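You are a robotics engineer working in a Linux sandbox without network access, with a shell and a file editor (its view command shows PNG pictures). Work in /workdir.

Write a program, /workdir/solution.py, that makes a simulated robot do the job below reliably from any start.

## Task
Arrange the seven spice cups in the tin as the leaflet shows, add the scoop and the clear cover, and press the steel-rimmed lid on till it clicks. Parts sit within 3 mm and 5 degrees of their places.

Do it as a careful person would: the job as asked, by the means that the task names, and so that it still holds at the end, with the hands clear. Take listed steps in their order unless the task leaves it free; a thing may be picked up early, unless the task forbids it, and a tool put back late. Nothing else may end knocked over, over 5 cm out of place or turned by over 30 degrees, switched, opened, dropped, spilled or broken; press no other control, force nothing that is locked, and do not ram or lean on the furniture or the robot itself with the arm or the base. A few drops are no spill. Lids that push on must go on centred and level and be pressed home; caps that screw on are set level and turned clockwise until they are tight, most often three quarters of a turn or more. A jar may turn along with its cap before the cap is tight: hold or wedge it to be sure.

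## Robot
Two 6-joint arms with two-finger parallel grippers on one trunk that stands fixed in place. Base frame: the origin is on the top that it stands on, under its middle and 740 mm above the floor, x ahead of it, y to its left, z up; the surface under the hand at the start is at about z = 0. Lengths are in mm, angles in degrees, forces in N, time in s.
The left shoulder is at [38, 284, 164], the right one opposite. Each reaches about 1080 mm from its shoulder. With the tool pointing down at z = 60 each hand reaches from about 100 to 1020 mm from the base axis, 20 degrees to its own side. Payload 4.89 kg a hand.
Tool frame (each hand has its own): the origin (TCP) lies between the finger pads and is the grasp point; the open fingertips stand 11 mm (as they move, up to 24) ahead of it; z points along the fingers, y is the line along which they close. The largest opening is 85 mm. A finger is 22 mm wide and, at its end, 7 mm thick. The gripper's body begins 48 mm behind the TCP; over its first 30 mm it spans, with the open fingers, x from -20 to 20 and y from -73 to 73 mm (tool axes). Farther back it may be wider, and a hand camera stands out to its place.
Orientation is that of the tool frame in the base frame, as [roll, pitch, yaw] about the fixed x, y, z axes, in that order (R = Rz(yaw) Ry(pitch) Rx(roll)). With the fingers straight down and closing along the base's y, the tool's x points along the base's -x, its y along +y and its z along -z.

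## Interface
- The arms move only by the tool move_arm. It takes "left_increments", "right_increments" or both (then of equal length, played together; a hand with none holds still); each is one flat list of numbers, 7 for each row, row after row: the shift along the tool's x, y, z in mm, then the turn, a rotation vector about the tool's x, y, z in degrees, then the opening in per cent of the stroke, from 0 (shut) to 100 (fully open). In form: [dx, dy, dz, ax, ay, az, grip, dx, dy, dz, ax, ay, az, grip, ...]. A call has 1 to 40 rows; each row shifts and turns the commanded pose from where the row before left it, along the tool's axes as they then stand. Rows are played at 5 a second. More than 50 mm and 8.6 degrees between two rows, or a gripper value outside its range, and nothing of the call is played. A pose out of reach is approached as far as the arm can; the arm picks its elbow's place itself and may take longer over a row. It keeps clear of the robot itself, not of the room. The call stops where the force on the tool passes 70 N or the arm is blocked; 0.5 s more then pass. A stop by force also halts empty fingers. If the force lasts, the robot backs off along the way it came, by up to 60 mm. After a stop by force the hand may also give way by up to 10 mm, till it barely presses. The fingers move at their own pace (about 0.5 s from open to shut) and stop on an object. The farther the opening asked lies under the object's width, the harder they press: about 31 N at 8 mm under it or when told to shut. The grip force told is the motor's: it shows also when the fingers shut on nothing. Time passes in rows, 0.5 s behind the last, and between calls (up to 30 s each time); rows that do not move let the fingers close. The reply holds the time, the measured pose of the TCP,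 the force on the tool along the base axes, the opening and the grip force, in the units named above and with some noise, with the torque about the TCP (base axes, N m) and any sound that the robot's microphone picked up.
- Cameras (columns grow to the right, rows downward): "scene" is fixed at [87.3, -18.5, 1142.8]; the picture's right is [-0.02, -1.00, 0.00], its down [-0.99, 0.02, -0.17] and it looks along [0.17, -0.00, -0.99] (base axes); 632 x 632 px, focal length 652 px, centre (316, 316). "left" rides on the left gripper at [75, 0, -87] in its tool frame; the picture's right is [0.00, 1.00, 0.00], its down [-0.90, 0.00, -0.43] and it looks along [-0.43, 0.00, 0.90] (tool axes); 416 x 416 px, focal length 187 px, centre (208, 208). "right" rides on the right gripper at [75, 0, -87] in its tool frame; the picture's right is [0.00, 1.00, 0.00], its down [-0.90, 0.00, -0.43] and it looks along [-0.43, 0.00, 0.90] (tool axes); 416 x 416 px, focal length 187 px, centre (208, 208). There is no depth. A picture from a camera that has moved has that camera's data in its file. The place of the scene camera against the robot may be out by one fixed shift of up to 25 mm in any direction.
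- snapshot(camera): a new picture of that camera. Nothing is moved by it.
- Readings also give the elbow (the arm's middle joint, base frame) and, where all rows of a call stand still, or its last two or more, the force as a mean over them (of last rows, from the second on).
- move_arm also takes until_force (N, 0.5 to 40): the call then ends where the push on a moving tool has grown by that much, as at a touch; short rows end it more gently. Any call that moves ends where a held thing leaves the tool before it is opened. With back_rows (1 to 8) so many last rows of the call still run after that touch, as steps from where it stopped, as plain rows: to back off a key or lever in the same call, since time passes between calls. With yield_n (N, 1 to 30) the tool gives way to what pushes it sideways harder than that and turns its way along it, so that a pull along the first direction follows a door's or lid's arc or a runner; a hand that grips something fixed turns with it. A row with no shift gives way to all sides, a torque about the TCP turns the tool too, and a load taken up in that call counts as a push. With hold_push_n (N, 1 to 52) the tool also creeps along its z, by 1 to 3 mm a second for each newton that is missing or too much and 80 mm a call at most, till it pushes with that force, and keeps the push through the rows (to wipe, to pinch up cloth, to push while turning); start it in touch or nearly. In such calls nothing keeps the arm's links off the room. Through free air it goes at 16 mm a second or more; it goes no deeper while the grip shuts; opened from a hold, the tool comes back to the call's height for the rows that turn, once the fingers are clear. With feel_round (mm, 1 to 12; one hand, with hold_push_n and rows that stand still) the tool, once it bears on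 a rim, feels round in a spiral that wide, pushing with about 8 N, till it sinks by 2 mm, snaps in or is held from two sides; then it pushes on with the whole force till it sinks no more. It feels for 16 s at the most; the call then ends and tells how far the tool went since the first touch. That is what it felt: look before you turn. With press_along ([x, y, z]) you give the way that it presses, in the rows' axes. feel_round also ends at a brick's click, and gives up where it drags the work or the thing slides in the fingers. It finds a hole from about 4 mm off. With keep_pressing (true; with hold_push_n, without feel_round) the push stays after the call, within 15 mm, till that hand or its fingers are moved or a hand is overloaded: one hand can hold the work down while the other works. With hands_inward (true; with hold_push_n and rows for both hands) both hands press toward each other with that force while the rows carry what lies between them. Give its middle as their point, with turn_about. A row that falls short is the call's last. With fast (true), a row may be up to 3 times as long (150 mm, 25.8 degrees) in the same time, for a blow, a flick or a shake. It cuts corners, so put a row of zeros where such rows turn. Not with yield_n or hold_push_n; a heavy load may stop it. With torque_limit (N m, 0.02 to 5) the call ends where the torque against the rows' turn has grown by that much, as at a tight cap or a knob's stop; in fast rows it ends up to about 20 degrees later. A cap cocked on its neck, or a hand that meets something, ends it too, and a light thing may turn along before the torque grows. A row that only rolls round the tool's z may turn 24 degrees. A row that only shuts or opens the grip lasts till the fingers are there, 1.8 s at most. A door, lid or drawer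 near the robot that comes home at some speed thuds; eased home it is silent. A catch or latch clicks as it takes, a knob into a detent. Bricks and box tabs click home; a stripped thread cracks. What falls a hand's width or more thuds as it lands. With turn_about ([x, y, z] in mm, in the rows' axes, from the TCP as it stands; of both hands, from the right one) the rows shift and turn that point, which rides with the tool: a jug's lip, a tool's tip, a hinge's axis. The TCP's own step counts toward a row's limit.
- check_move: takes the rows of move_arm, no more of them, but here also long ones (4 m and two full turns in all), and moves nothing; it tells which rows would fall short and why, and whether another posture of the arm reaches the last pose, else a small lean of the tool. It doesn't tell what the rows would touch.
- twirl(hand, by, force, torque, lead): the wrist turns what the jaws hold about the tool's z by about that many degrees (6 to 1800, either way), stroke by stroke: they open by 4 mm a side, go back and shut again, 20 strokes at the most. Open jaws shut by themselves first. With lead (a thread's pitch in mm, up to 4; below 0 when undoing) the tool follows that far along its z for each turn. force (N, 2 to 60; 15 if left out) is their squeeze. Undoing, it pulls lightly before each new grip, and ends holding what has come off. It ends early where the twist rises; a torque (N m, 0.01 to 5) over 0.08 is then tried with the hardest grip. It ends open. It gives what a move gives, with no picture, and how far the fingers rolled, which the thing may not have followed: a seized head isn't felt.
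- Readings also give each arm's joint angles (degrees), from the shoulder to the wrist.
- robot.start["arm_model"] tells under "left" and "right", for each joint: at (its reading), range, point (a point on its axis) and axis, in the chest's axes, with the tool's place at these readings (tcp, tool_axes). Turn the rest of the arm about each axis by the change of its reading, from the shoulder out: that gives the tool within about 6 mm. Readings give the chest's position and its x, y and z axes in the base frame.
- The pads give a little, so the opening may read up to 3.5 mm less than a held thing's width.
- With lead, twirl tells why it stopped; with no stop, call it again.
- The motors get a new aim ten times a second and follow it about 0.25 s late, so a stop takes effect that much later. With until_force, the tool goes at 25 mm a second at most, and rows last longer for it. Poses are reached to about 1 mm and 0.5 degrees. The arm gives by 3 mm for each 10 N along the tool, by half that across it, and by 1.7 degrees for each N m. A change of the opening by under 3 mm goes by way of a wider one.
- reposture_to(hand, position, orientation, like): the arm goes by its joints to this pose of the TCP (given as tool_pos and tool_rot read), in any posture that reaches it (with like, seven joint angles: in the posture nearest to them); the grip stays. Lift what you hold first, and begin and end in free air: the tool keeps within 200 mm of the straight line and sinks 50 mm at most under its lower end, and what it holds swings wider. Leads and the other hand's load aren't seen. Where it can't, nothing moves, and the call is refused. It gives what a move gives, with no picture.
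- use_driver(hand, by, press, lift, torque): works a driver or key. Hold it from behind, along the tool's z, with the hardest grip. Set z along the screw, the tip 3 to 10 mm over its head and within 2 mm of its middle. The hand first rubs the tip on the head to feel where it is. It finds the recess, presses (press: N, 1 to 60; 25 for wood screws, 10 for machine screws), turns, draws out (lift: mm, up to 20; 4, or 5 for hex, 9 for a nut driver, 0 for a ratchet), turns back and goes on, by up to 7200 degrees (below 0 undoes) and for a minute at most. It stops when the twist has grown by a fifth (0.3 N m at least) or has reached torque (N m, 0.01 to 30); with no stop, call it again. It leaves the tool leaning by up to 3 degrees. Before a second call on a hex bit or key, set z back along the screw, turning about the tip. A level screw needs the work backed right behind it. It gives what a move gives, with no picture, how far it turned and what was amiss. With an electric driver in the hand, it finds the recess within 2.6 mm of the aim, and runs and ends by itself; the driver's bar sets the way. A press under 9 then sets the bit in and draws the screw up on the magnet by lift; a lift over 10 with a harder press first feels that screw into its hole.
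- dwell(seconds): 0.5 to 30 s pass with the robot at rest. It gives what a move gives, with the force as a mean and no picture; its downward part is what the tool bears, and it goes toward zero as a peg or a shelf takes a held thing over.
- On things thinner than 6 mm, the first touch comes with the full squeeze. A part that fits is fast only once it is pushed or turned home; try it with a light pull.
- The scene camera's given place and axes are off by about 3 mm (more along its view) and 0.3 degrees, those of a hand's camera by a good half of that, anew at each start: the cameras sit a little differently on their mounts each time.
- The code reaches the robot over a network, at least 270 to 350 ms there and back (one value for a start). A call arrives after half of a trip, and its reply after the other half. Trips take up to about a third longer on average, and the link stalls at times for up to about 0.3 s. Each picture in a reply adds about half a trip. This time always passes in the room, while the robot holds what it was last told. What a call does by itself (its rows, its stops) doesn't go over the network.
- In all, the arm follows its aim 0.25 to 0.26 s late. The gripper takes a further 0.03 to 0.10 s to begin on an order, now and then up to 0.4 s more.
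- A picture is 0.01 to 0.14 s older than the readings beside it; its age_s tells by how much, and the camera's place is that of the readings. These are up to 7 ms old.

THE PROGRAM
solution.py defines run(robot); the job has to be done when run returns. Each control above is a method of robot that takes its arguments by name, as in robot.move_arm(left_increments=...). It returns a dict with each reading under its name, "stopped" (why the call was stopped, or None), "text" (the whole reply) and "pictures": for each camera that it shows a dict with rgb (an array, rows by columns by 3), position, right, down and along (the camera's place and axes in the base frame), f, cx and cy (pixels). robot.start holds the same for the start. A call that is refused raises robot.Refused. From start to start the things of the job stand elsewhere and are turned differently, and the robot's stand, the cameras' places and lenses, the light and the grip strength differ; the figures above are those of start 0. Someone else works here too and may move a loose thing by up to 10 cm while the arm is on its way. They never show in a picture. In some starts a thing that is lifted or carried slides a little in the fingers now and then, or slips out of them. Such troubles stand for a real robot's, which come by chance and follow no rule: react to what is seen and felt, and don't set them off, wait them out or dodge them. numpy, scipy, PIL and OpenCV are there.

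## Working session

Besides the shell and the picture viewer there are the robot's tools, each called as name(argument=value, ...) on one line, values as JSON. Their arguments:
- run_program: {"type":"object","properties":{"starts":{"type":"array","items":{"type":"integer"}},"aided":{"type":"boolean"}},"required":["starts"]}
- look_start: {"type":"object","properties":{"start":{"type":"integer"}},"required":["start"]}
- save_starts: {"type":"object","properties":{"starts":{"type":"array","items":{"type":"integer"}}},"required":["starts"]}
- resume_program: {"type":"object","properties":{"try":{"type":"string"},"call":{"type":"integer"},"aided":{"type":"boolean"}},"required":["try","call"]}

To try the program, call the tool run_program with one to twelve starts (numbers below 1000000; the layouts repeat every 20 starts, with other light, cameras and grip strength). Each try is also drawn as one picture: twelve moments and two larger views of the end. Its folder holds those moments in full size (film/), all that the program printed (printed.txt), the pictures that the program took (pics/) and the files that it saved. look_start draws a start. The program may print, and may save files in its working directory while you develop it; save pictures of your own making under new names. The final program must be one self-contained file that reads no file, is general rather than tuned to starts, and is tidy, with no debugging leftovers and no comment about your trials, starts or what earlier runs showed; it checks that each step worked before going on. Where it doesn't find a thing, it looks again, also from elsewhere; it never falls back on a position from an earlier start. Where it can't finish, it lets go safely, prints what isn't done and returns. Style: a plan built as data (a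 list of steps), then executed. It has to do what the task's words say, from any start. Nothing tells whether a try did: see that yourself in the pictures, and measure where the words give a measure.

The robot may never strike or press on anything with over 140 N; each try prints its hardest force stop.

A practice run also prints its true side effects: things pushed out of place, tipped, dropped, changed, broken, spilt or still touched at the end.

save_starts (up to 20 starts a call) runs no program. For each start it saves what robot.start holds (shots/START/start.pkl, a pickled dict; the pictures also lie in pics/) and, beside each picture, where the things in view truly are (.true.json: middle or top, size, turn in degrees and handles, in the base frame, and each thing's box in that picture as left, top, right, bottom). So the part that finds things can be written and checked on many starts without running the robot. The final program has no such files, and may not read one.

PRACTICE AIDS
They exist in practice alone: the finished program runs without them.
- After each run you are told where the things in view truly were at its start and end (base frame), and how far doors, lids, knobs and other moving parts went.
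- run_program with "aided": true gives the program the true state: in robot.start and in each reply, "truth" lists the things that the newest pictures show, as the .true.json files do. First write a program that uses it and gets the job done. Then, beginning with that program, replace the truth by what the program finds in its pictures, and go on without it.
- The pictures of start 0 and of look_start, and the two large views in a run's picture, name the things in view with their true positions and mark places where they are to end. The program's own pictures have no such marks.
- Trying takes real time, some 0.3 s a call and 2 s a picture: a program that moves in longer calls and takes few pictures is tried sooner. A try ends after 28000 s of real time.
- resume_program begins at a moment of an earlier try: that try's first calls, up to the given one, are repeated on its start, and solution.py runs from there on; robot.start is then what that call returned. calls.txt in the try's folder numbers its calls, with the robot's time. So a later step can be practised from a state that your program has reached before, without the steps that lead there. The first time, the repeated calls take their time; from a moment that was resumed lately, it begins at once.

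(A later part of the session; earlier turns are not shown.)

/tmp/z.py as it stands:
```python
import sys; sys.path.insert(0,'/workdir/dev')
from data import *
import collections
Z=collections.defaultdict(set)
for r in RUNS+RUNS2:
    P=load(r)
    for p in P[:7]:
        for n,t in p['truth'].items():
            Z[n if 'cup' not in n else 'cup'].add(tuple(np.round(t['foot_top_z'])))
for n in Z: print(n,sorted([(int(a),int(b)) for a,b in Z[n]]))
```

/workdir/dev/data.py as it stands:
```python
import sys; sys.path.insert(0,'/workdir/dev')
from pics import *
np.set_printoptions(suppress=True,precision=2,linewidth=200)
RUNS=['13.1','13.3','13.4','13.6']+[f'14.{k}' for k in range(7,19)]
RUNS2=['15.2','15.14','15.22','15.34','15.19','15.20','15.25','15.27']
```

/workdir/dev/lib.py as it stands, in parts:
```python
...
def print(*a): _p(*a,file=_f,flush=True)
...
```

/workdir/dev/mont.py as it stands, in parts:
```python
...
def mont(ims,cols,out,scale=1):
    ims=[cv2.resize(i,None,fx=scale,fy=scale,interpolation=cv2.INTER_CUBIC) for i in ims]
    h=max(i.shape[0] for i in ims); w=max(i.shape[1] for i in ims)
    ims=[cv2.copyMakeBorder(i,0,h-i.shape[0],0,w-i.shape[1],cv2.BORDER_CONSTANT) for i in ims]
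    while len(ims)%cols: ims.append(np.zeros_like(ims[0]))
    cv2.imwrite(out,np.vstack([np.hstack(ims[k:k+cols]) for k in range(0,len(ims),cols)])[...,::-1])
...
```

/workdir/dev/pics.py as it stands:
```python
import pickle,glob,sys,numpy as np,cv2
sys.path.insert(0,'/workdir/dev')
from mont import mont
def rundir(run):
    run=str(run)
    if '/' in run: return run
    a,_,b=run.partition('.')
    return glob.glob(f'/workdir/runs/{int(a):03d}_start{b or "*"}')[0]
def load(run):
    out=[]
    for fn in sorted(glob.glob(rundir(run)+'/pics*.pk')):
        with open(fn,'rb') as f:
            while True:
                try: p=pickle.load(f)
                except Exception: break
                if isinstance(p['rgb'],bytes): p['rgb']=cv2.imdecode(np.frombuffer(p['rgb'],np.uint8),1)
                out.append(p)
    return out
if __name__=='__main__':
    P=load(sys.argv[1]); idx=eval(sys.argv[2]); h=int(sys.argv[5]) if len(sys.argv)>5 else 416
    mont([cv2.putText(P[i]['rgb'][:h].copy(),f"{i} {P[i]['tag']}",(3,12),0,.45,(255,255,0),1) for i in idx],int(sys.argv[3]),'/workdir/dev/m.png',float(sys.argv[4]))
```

View /workdir/dev/m.png

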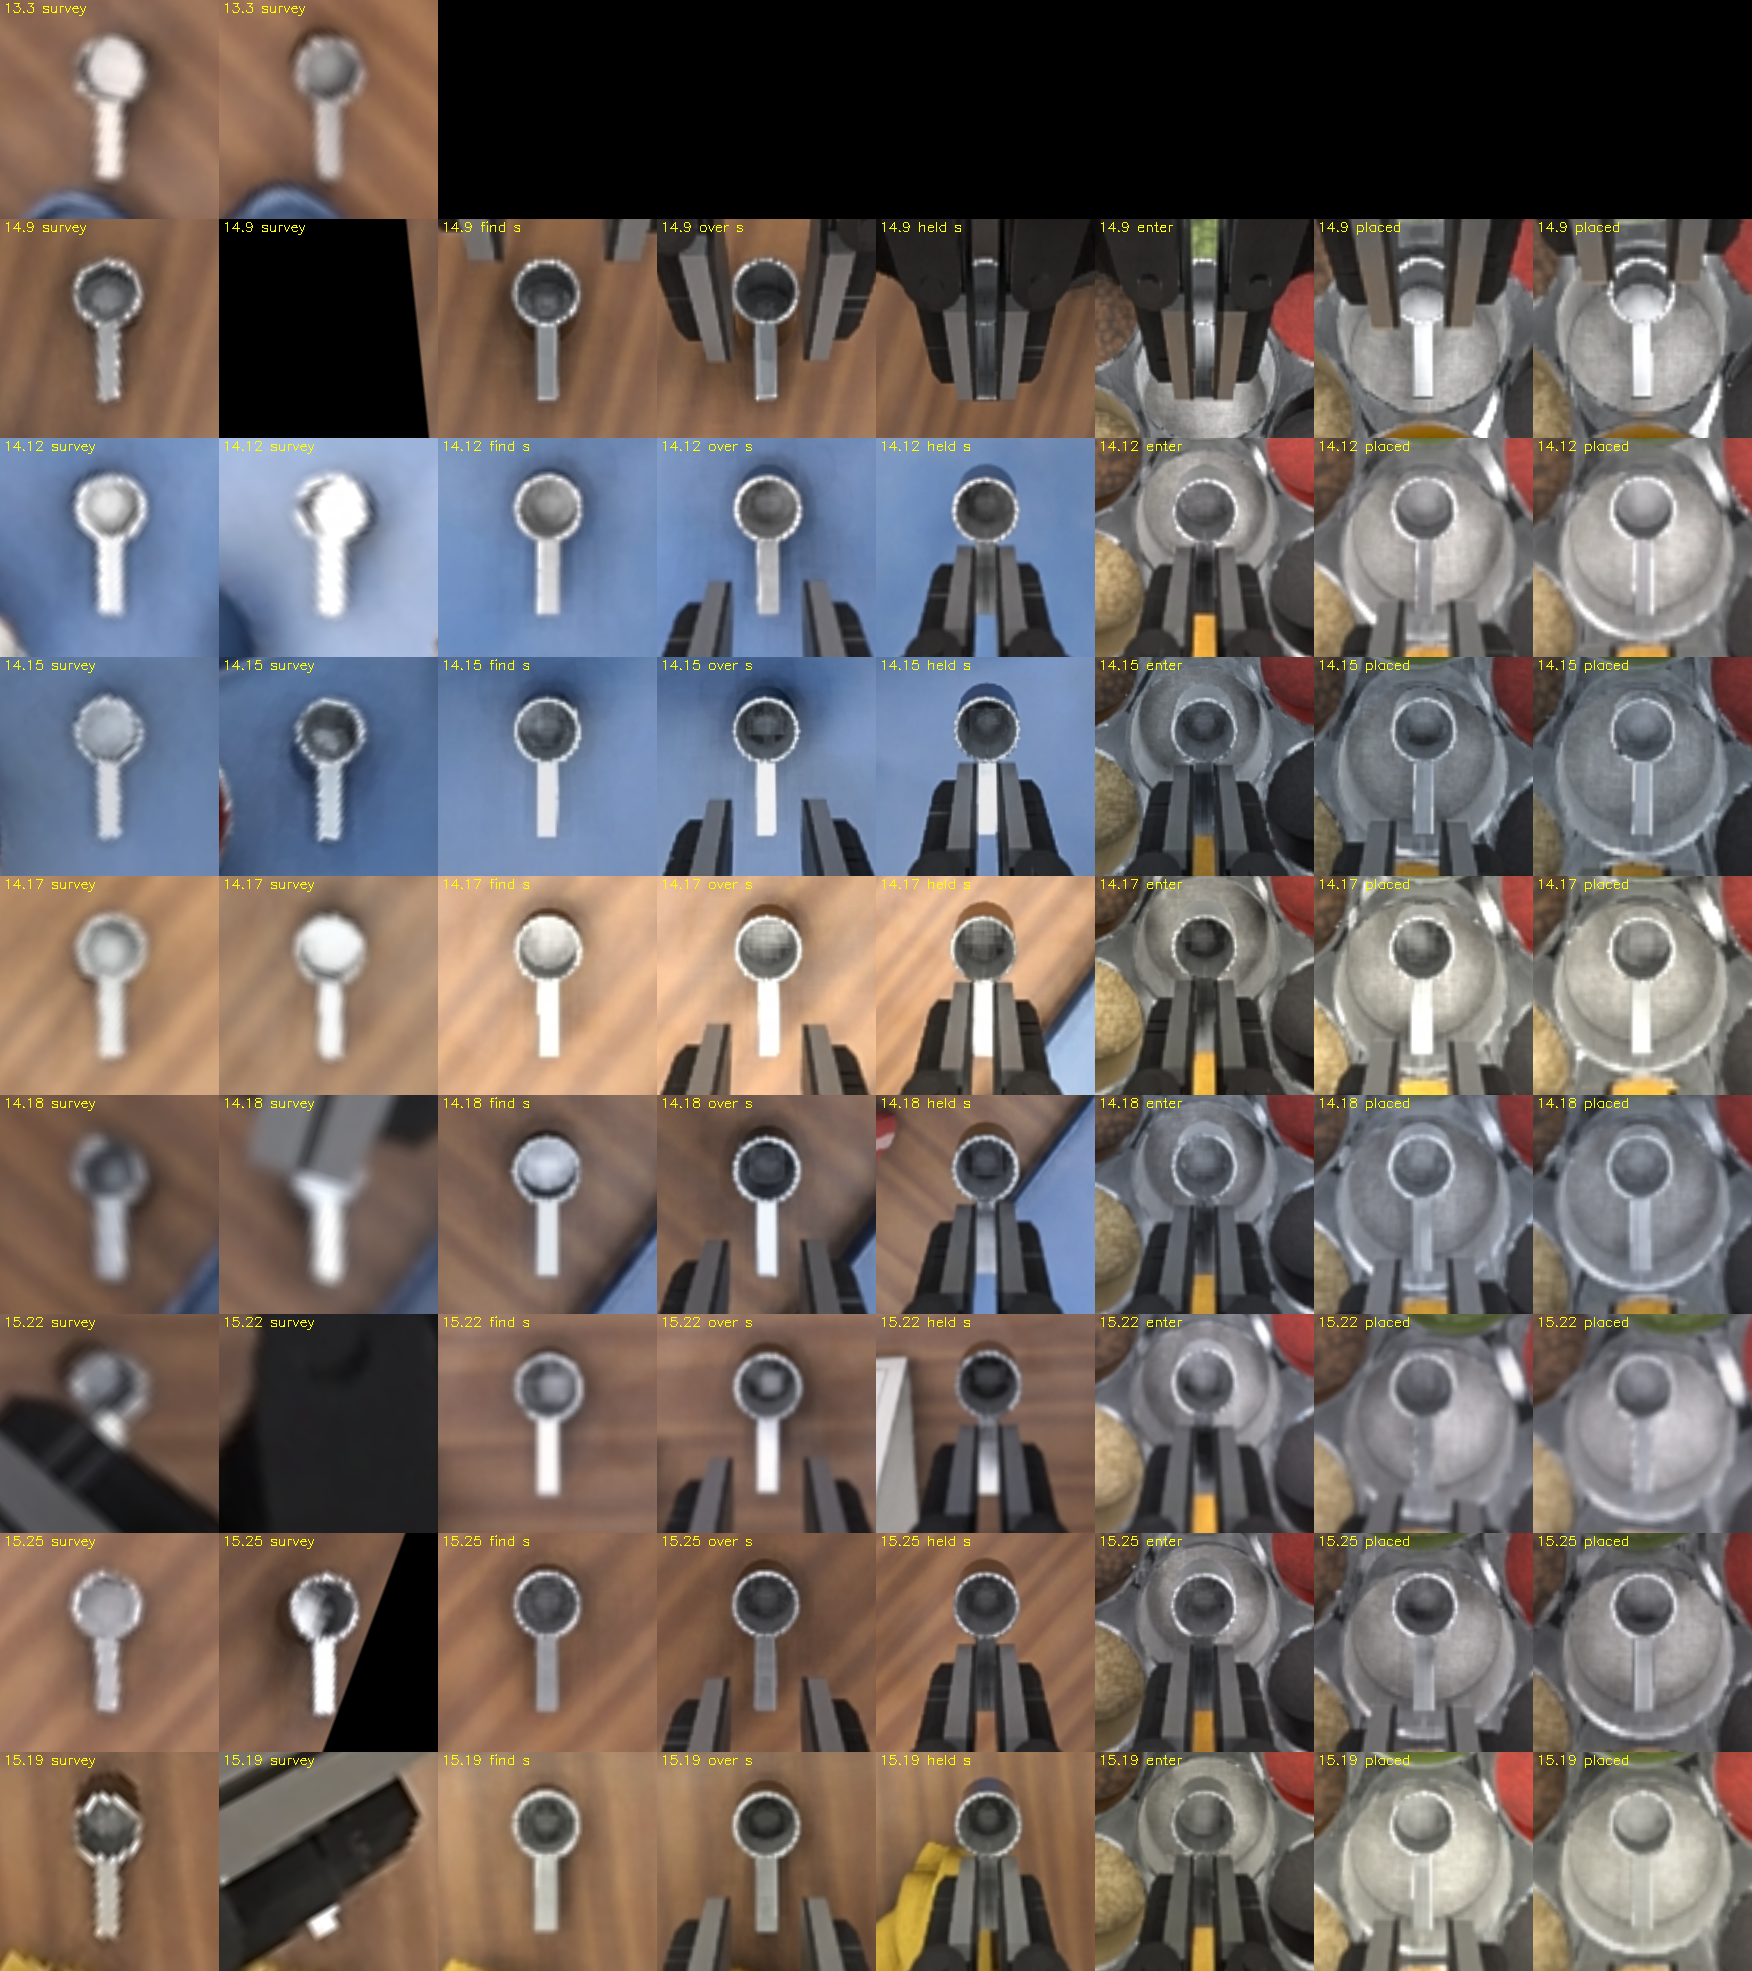

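```bash
cd /workdir/dev; sed -i "s/            Z\[n/            if 'foot_top_z' in t: Z[n/" /tmp/z.py; python3 /tmp/z.py; cat ../runs/017_start1*/printed.txt | cut -c1-700 | head -24
```

```text
round spice tin [(0, 72)]
cup [(0, 42), (4, 46)]
spice scoop [(0, 16), (4, 20)]
clear inner cover [(4, 25)]
steel-rimmed lid [(4, 42)]
long maroon tray [(0, 13)]
stone mortar [(0, 90)]
lid [(112, 140)]
pickle crock [(0, 122)]
spice tin leaflet [(0, 265)]
square blue tray [(0, 13)]
[-0.4 -0.6 -1.5] [-0.2  0.2  0. ] | [-0.1  0.7  2.5] [-0.1 -0.1  0.1] | [-2.2  1.8  0.2] [ 0.1  0.2 -0.2] | [-2.   0.7 -0.3] [ 0.   0.1 -0. ] | [-1.7 -0.9  0.5] [-0.1 -0.1  0.2] | [-1.2 -0.7  0.8] [-0.1  0.1 -0.1] | [1.3 0.1 0.6] [ 0.1 -0.  -0.1] | 
105 right hand would fall short: row 8 (row 8: the arm would meet the other arm; short by 54.0 mm and 0.0 degrees; no clear posture reaches the last pose from here; it does with the tool turned by [4.0, -14.0, 0.0] degrees about the base axes)
-75 right hand would fall short: row 8 (row 8: the arm would meet the other arm; short by 125.0 mm and 0.0 degrees; no clear posture reaches the last pose from here; it does with the tool turned by [29.0, 8.0, 0.0] degrees about the base axes)
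direct right hand would fall short: row 3 (row 3: the arm would meet the other arm; short by 65.0 mm and 0.0 degrees; no clear posture reaches the last pose from here; it does with the tool turned by [4.0, -14.0, 0.0] degrees about the base axes)
right hand would fall short: row 8, 9 (row 8: the arm would meet the other arm; short by 54.0 mm and 0.0 degrees; another posture of the arm reaches the last pose)
[-0.3  0.1  0.3] [ 0.  -0.1 -0. ] | [-0.1 -0.5 -0.2] [-0.2  0.  -0.1] | [-0.6  0.9 -0. ] [ 0.1  0.3 -0. ] | [-1.8 -0.3  0. ] [-0.1  0.1 -0.1] | [-0.2  0.1  0.2] [-0.2  0.1  0.1] | [ 0.2 -0.6 -1.2] [-0.1  0.1 -0.1] | [ 1.4 -0.1  0.1] [-0.1  0.1  0. ] | 
0 right hand would fall short: row 8 (row 8: the arm would meet the robot's body; short by 5.0 mm and 0.0 degrees; no clear posture reaches the last pos | ok
30 right hand would fall short: row 8 (row 8: the arm would meet the robot's body; short by 5.0 mm and 0.0 degrees; no clear posture reaches the last pos | ok
60 right hand would fall short: row 8 (row 8: the arm would meet the robot's body; short by 4.0 mm and 0.0 degrees; no clear posture reaches the last pos | ok
90 right hand would fall short: row 8 (row 8: the arm would meet the robot's body; short by 4.0 mm and 0.0 degrees; no clear posture reaches the last pos | ok
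120 right hand would fall short: row 8 (row 8: the arm would meet the robot's body; short by 4.0 mm and 0.0 degrees; no clear posture reaches the last pos | ok
150 right hand would fall short: row 8 (row 8: the arm would meet the robot's body; short by 5.0 mm and 0.0 degrees; no clear posture reaches the last pos | ok
180 right hand would fall short: row 8 (row 8: the arm would meet the robot's body; short by 5.0 mm and 0.0 degrees; no clear posture reaches the last pos | ok
210 right hand would fall short: row 8 (row 8: the arm would meet the robot's body; short by 4.0 mm and 0.0 degrees; no clear posture reaches the last pos | right hand would fall short: row 7, 8 (row 7: joint 6 at its end (1 is at the shoulder); short by 2.0 mm and 4.0 degrees; another posture of the arm r
240 right hand would fall short: row 8 (row 8: the arm would meet the robot's body; short by 4.0 mm and 0.0 degrees; no clear posture reaches the last pos | ok
270 right hand would fall short: row 8 (row 8: the arm would meet the robot's body; short by 4.0 mm and 0.0 degrees; no clear posture reaches the last pos | ok
300 right hand would fall short: row 8 (row 8: the arm would meet the robot's body; short by 4.0 mm and 0.0 degrees; no clear posture reaches the last pos | ok
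330 right hand would fall short: row 8 (row 8: the arm would meet the robot's body; short by 5.0 mm and 0.0 degrees; no clear posture reaches the last pos | ok
```

```bash
cd /workdir/dev; ls ../shots/3/ ../shots/3/pics; cat > lay.py <<'E'
from data import *
import json
def layout(k):
    T={}
    for fn in sorted(glob.glob(f'/workdir/shots/{k}/**/*.true.json',recursive=True)):
        d=json.load(open(fn)); d=d if isinstance(d,list) else d.get('things',d)
        for t in d: T[t['name']]=t
    return T
if __name__=='__main__':
    L={k:layout(k) for k in range(20)}
    for r in RUNS+RUNS2+['13.2','13.5']:
        k=int(r.split('.')[1])%20
        for p in load(r)[:7]:
            for n,t in p['truth'].items(): L[k].setdefault(n,t)
    pickle.dump(L,open('layouts.pk','wb'))
    print(L[0]['spice tin leaflet'])
    for k in L:
        print(k,' | '.join(f"{n[-8:]} {np.round(t['centre'][:2]).astype(int)} {np.round(t['size']).astype(int)} {t.get('yaw')}" for n,t in L[k].items() if 'centre' in t and (t.get('foot_top_z',[0,0])[1]>75)))
E
python3 lay.py
```

```text
../shots/3/:
pics
start.pkl

../shots/3/pics:
000_left.json
000_left.png
000_left.true.json
000_right.json
000_right.png
000_right.true.json
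000_scene.json
000_scene.png
000_scene.true.json
{'name': 'spice tin leaflet', 'centre': [635.0, 33.0, 133.0], 'size': [420.0, 193.0, 265.0], 'yaw': -89.0, 'tilt': 0, 'foot_top_z': [0.0, 265.0], 'box': [121, 14, 402, 185]}
0  leaflet [635  33] [420 193 265] -89.0 | e mortar [ 700 -540] [130 127  90] -90.0
1  leaflet [651 141] [420 193 265] -90.0 | e mortar [ 700 -440] [130 127  90] -90.0 | lid [ 690 -590] [115 115  27] -90.0 | le crock [ 690 -590] [111 111 122] -90.0
2  leaflet [664 100] [420 193 265] -91.0 | e mortar [ 700 -440] [130 127  90] -90.0 | lid [ 690 -590] [115 115  27] -90.0 | le crock [ 690 -590] [111 111 122] -90.0
3  leaflet [650 110] [420 193 265] -90.0 | e mortar [ 700 -440] [130 127  90] -90.0 | lid [ 690 -590] [115 115  27] -90.0 | le crock [ 690 -590] [111 111 122] -90.0
4  leaflet [664  57] [420 193 265] -91.0 | e mortar [ 700 -540] [130 127  90] -90.0
5  leaflet [638 195] [420 193 265] -90.0 | e mortar [ 700 -390] [130 127  90] -90.0 | lid [ 690 -540] [115 115  27] -90.0 | le crock [ 690 -540] [111 111 122] -90.0
6  leaflet [662   4] [420 193 265] -91.0 | e mortar [ 700 -540] [130 127  90] -90.0
7  leaflet [633  42] [420 193 265] -97.0 | e mortar [ 700 -540] [130 127  90] -90.0 | lid [ 690 -690] [115 115  27] -90.0
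8  leaflet [619  61] [420 193 265] -89.0 | e mortar [ 700 -490] [130 127  90] -90.0 | lid [ 690 -640] [115 115  27] -90.0 | le crock [ 690 -640] [111 111 122] -90.0
9  leaflet [590 100] [420 193 265] -97.0 | e mortar [ 650 -490] [130 127  90] -90.0 | lid [ 640 -640] [115 115  27] -90.0 | le crock [ 640 -640] [111 111 122] -90.0
10  leaflet [660  58] [420 193 265] -89.0 | e mortar [ 700 -490] [130 127  90] -90.0 | lid [ 690 -640] [115 115  27] -90.0 | le crock [ 690 -640] [111 111 122] -90.0
11  leaflet [655 112] [420 193 265] -89.0 | e mortar [ 700 -490] [130 127  90] -90.0 | lid [ 690 -640] [115 115  27] -90.0 | le crock [ 690 -640] [111 111 122] -90.0
12  leaflet [643  88] [420 193 265] -93.0 | e mortar [ 700 -440] [130 127  90] -90.0 | lid [ 690 -590] [115 115  27] -90.0 | le crock [ 690 -590] [111 111 122] -90.0
13  leaflet [593  82] [420 193 265] -87.0 | e mortar [ 650 -490] [130 127  90] -90.0 | lid [ 640 -640] [115 115  27] -90.0 | le crock [ 640 -640] [111 111 122] -90.0
14  leaflet [655 106] [420 193 265] -91.0 | e mortar [ 700 -440] [130 127  90] -90.0 | lid [ 690 -590] [115 115  27] -90.0 | le crock [ 690 -590] [111 111 122] -90.0
15  leaflet [653 117] [420 193 265] -87.0 | e mortar [ 700 -440] [130 127  90] -90.0 | lid [ 690 -590] [115 115  27] -90.0 | le crock [ 690 -590] [111 111 122] -90.0
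16  leaflet [579 216] [420 193 265] -88.0 | e mortar [ 650 -390] [130 127  90] -90.0 | lid [ 640 -540] [115 115  27] -90.0 | le crock [ 640 -540] [111 111 122] -90.0
17  leaflet [650 -26] [420 193 265] -89.0
18  leaflet [664  30] [420 193 265] -91.0 | e mortar [ 700 -540] [130 127  90] -90.0
19  leaflet [625  72] [420 193 265] -94.0 | e mortar [ 700 -490] [130 127  90] -90.0 | lid [ 690 -640] [115 115  27] -90.0 | le crock [ 690 -640] [111 111 122] -90.0
```

```bash
cd /workdir/dev; cat > drawlay.py <<'E'
from data import *
L=pickle.load(open('layouts.pk','rb')); ims=[]; S=.36
def px(p): return (int((680-p[1])*S),int((780-p[0])*S))
for k,T in L.items():
    im=np.full((int(800*S),int(1360*S),3),255,np.uint8)
    for n,t in T.items():
        if 'centre' not in t: continue
        c=np.array(t['centre'][:2]); sz=t['size']; col=(200,0,0) if t.get('foot_top_z',[0,0])[1]>75 else (0,0,0)
        if any(w in n for w in('cup','cover','lid','round','mortar','crock','yarn','ball')): cv2.circle(im,px(c),int(sz[0]/2*S),col,1)
        else:
            a=np.radians(t.get('yaw',0)); u=np.array([np.cos(a),np.sin(a)]); v=np.array([-u[1],u[0]])
            cv2.polylines(im,[np.array([px(c+i*u*sz[0]/2+j*v*sz[1]/2) for i,j in((1,1),(1,-1),(-1,-1),(-1,1))])],True,(0,150,0) if 'scoop' in n else (150,150,255) if col[0]==0 else col,2 if 'scoop' in n else 1)
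        if 'cup' in n: cv2.putText(im,str(['salt','sesa','cumi','fenn','chil','must','turm'].index(n[:4])+1),tuple(np.add(px(c),(-4,4))),0,.4,(0,0,200))
    for b in((60,420),(60,-420)): cv2.circle(im,px(b),int(240*S),(200,200,200),1)
    cv2.line(im,px((500,680)),px((500,-680)),(220,220,220)); cv2.rectangle(im,(0,0),im.shape[1::-1],(0,0,0)); cv2.putText(im,str(k),(4,16),0,.6,(0,0,0)); ims.append(im)
mont(ims,4,'m.png',1)
print({n:(t['size'],t.get('foot_top_z')) for T in L.values() for n,t in T.items() if 'centre' in t and 'cup' not in n})
E
python3 drawlay.py
```

```text
Traceback (most recent call last):
  File "/workdir/dev/drawlay.py", line 8, in <module>
    c=np.array(t['centre'][:2]); sz=t['size']; col=(200,0,0) if t.get('foot_top_z',[0,0])[1]>75 else (0,0,0)
                                    ~^^^^^^^^
KeyError: 'size'
```

View /workdir/dev/m.png

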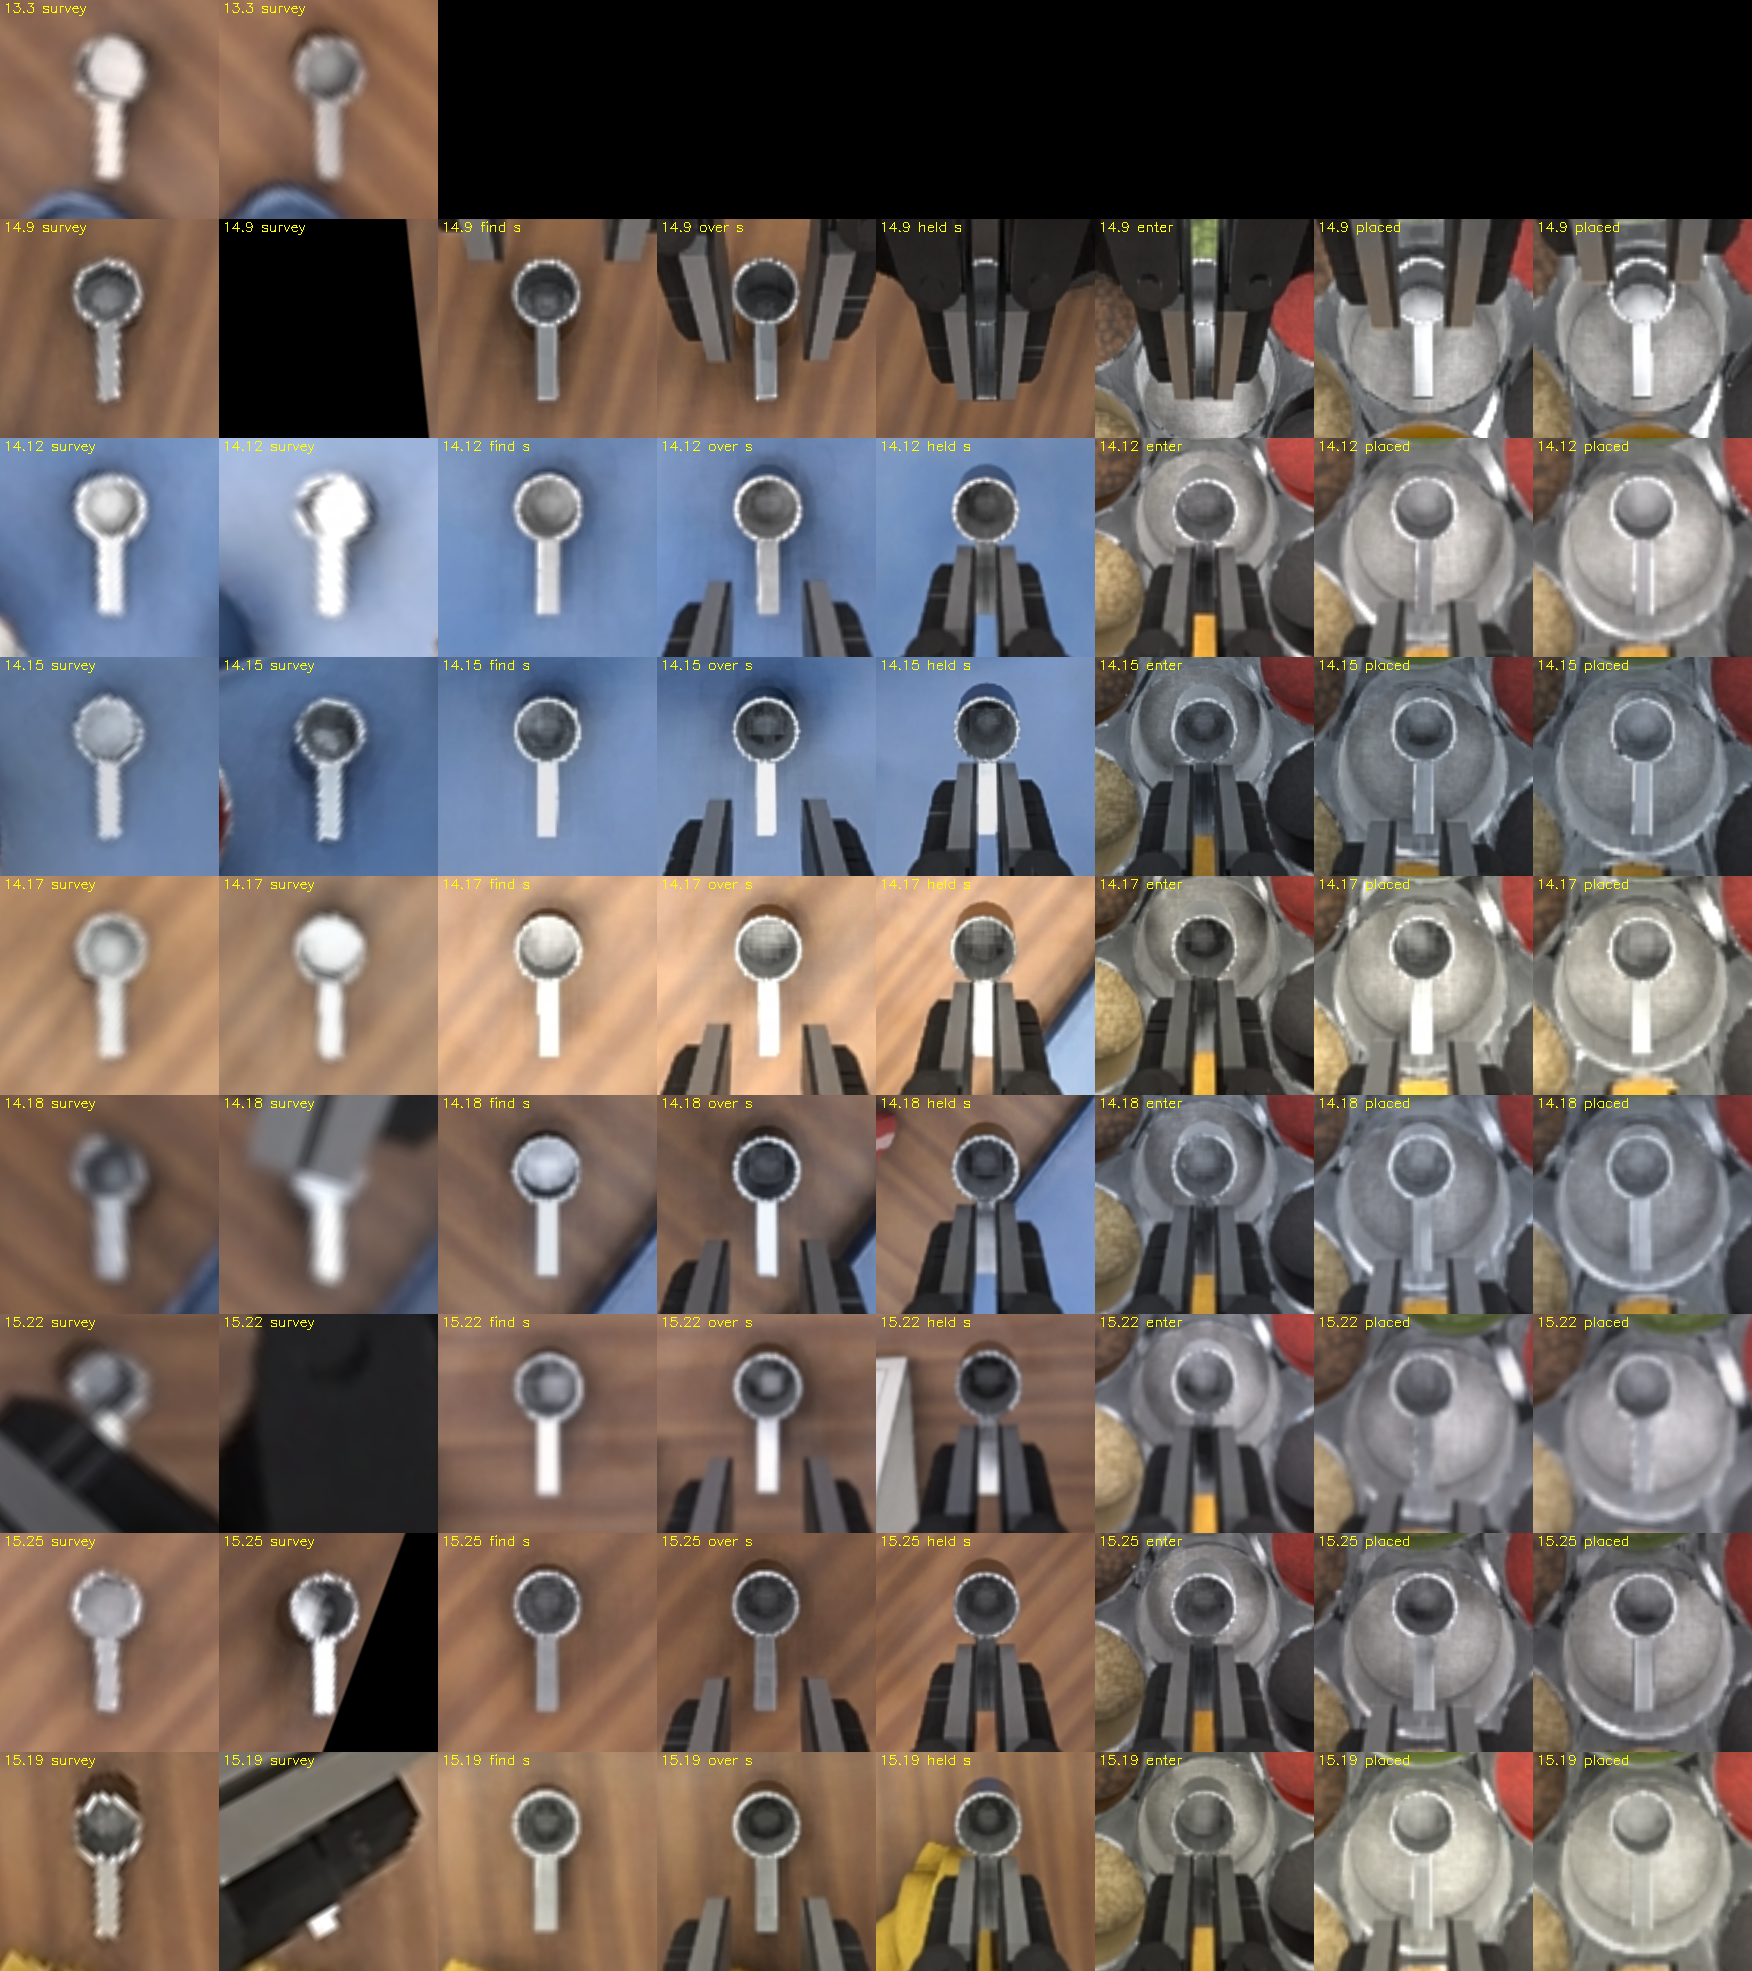

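```bash
cd /workdir/dev; sed -i "s/if 'centre' not in t: continue/if 'size' not in t: continue/; s/if 'centre' in t and 'cup'/if 'size' in t and 'cup'/" drawlay.py; python3 drawlay.py
```

```text
{'round spice tin': ([185.0, 185.0, 72.0], [0.0, 72.0]), 'spice scoop': ([46.0, 22.0, 16.0], [0.0, 16.0]), 'clear inner cover': ([176.0, 176.0, 21.0], [4.0, 25.0]), 'steel-rimmed lid': ([193.0, 193.0, 38.0], [4.0, 42.0]), 'spice tin leaflet': ([420.0, 193.0, 265.0], [0.0, 265.0]), 'square blue tray': ([275.0, 275.0, 13.0], [0.0, 13.0]), 'long maroon tray': ([215.0, 410.0, 13.0], [0.0, 13.0]), 'stone mortar': ([130.0, 127.0, 90.0], [0.0, 90.0]), 'lid': ([115.0, 115.0, 27.0], [112.0, 140.0]), 'pickle crock': ([111.0, 111.0, 122.0], [0.0, 122.0])}
```

View /workdir/dev/m.png

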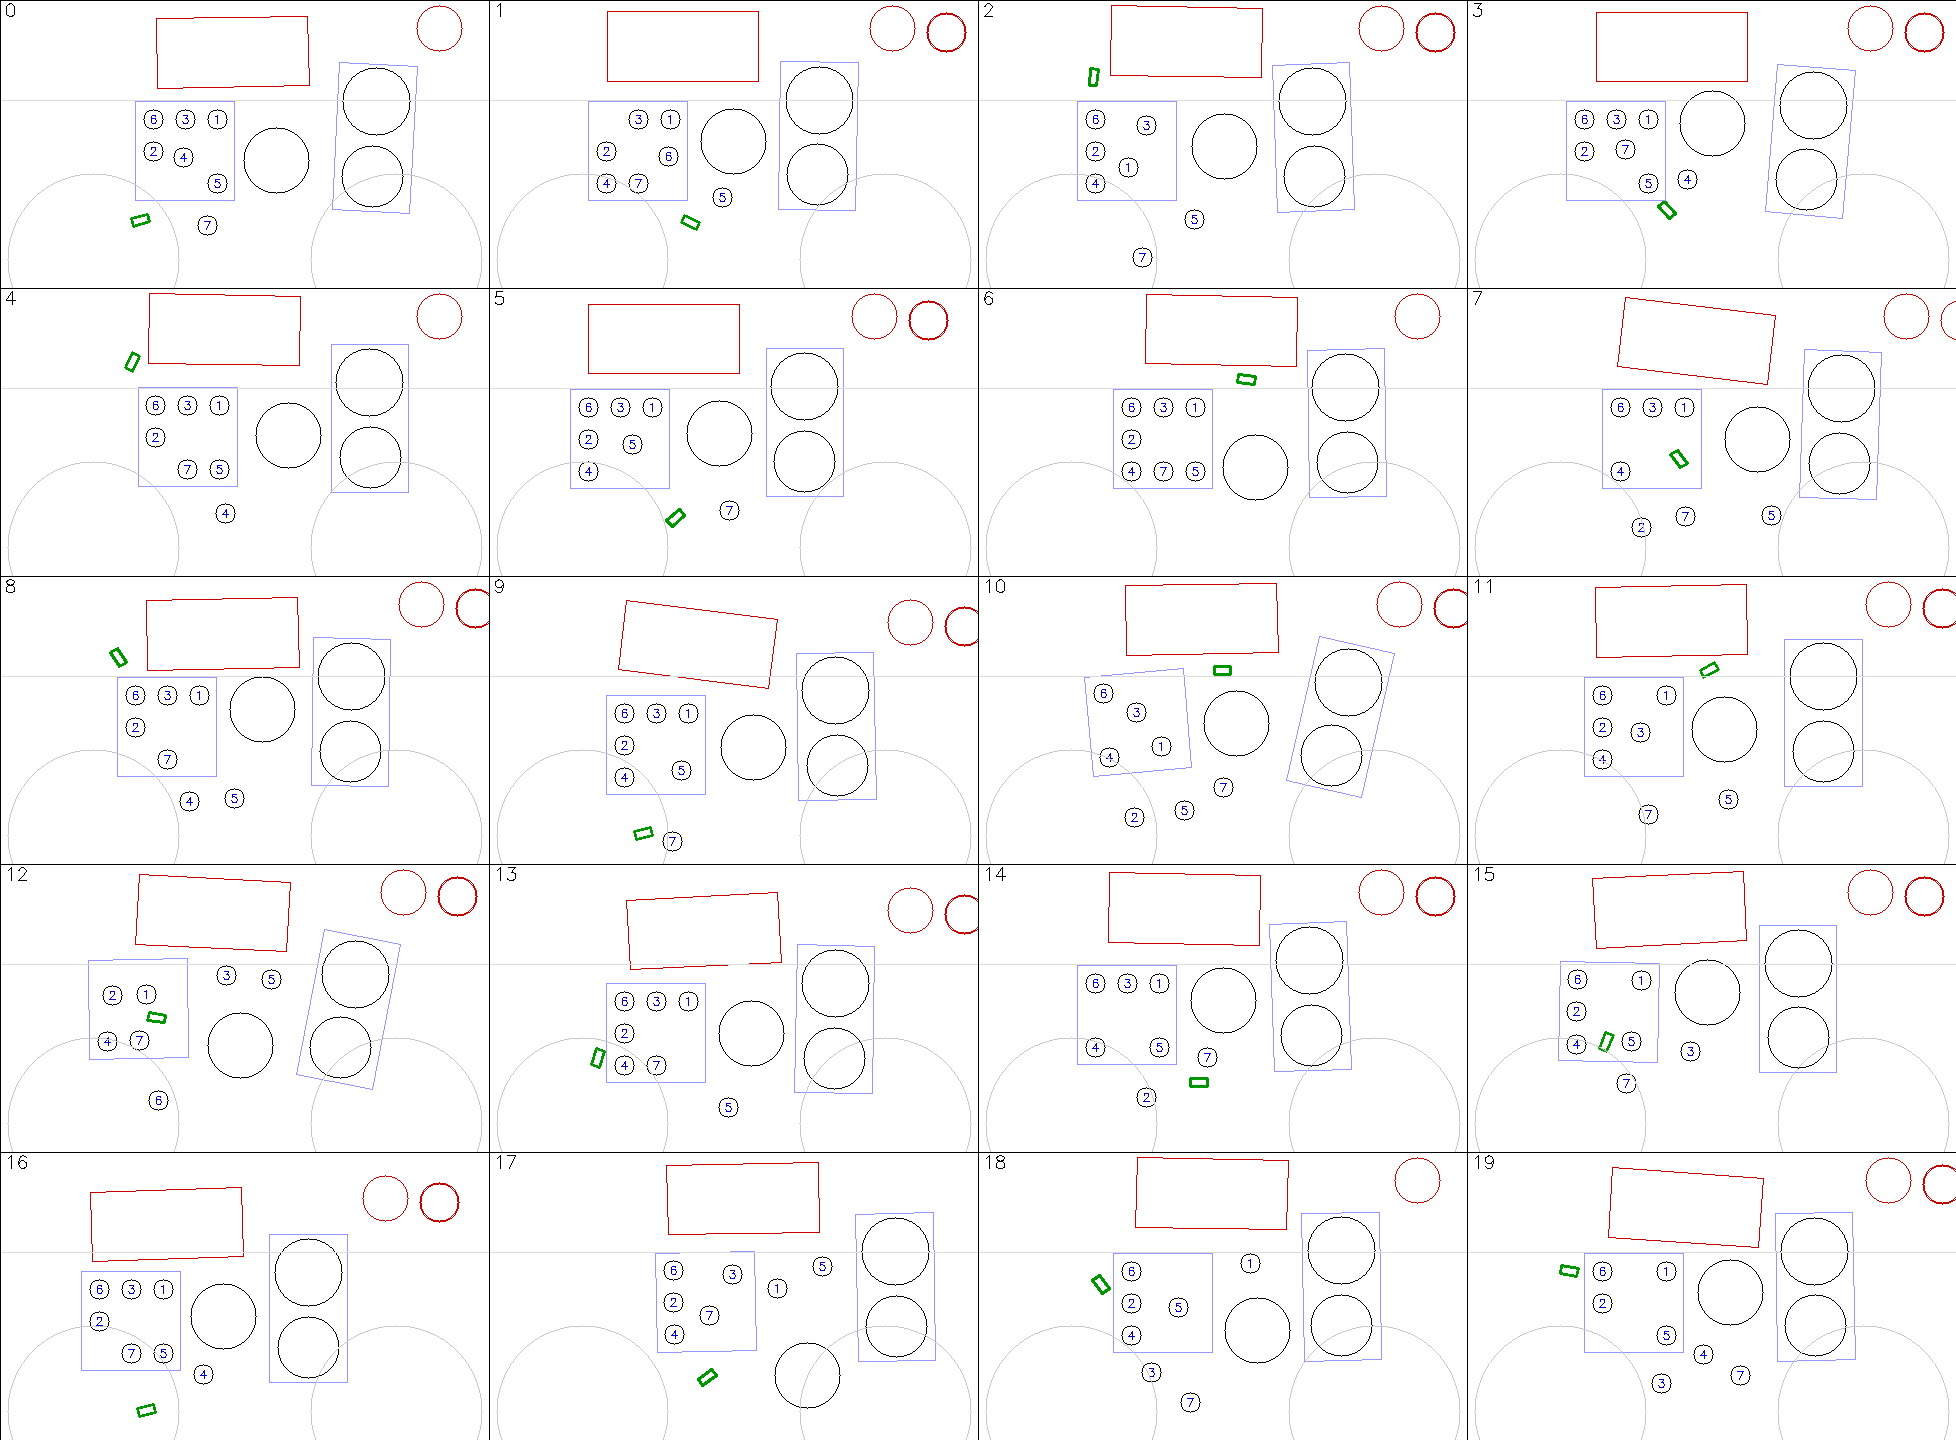

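```bash
cd /workdir/dev; cat t1.py t2.py t3.py; python3 pics.py 15.19 "[i for i,p in enumerate(P) if p['tag'] in ('check ring','enter chilli cup','low chilli cup','bring clear inner cover','enter clear inner cover','placed cover','bring steel-rimmed lid','enter steel-rimmed lid','placed lid','over steel-rimmed lid')]" 4 1
```

```text
from data import *
from v0 import *
import time
CUPS=['salt','sesame','cumin','fennel','chilli','mustard seed','turmeric']
def peaks(S,G,n,d):
    S=S.copy(); out=[]
    for k in range(n):
        i=np.unravel_index(S.argmax(),S.shape); out.append((S[i],G[i][:2])); S[np.linalg.norm(G[...,:2]-G[i][:2],axis=2)<d]=-9
    return out
for r in RUNS:
    P=load(r)[:7]; T={}
    for p in P: T.update(p['truth'])
    V=[View(p,0) for p in P]; t=time.time(); line=r.ljust(6)
    for what,z,radii,names in (('cup',44,[28.3],[c+' cup' for c in CUPS]),('tin',72,[92],['round spice tin']),('cover',7,[88,81],['clear inner cover']),('lid',20,[96,68],['steel-rimmed lid'])):
        pitch=1.5; G=grid((-100,-650),(750,650),z,pitch); K,W=kernel(ring(radii),pitch); F=0;N=0
        for v in V:
            f,s=field(v,G); d=G-v.origin; w=s*(np.abs(d[...,2])/np.linalg.norm(d,axis=2))**4; F=F+f*w; N=N+w
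        S=fftconvolve(F,K,'same').real/(fftconvolve(N,W,'same')+.15)
        pk=peaks(S,G,len(names)+3,40); tr=[];fa=[]
        for s,xy in pk:
            e=min(np.linalg.norm(xy-T[n]['centre'][:2]) for n in names)
            (tr if e<8 else fa).append((s,e,xy))
        line+=f" | {what} n={len(tr)} min {min([a[0] for a in tr]+[9]):.2f} err {max([a[1] for a in tr]+[0]):.1f} false {fa[0][0]:.2f} {fa[0][2].round()}"
    print(line,round(time.time()-t,1))
from data import *
from v0 import *
def polar(v,c,r0,r1,n=360,dr=.25):
    a=np.linspace(0,2*np.pi,n,endpoint=False); r=np.arange(r0,r1,dr)
    pts=c+r[:,None,None]*np.dstack([np.cos(a),np.sin(a),0*a])
    return (v.sample(v.rgb,pts)*255*(.4+.6*v.sample(v.clear,pts)[...,None])).astype(np.uint8)
if __name__=='__main__':
    ims=[]
    for r in ('14.9','14.16'):
        P=load(r)
        for i,p in enumerate(P):
            t,_,n=p['tag'].partition(' '); v=View(p,p['width'])
            if t=='calib' and i<11 or t=='enter' and n in('cumin cup','turmeric cup','spice scoop','clear inner cover','steel-rimmed lid'):
                c=np.array(p['truth']['round spice tin']['centre'])+[0,0,36]
                ims.append(cv2.putText(polar(v,c,84,100,600),f"{r} {p['tag']}",(3,12),0,.45,(255,255,0),1))
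            if t in('over','enter','placed') and n in('salt cup','cumin cup','mustard seed cup','turmeric cup','sesame cup'):
                c=np.array(p['truth'][n]['centre'])+[0,0,21]
                ims.append(cv2.putText(polar(v,c,20,36,600),f"{r} {p['tag']}",(3,12),0,.45,(255,255,0),1))
    mont([np.pad(i,((0,4),(0,6),(0,0))) for i in ims],3,'m.png',1)
from data import *
from v0 import *
import pickle
M={}
for r in RUNS+RUNS2:
    P=load(r)
    for side in ('right','left'):
        C=[p for p in P if p['tag']=='calib' and p['side']==side]
        if not C: continue
        cs=[p['truth']['round spice tin']['centre'][:2] for p in C]; C=[p for p,c in zip(C,cs) if np.allclose(c,cs[-1],atol=2)]
        m,c,res=calibrate([View(p,0) for p in C],np.array(cs[-1])); M[r,side]=m
        print(r,side,len(C),m,c-cs[-1],round(res,2))
pickle.dump(M,open('mounts.pk','wb'))
```

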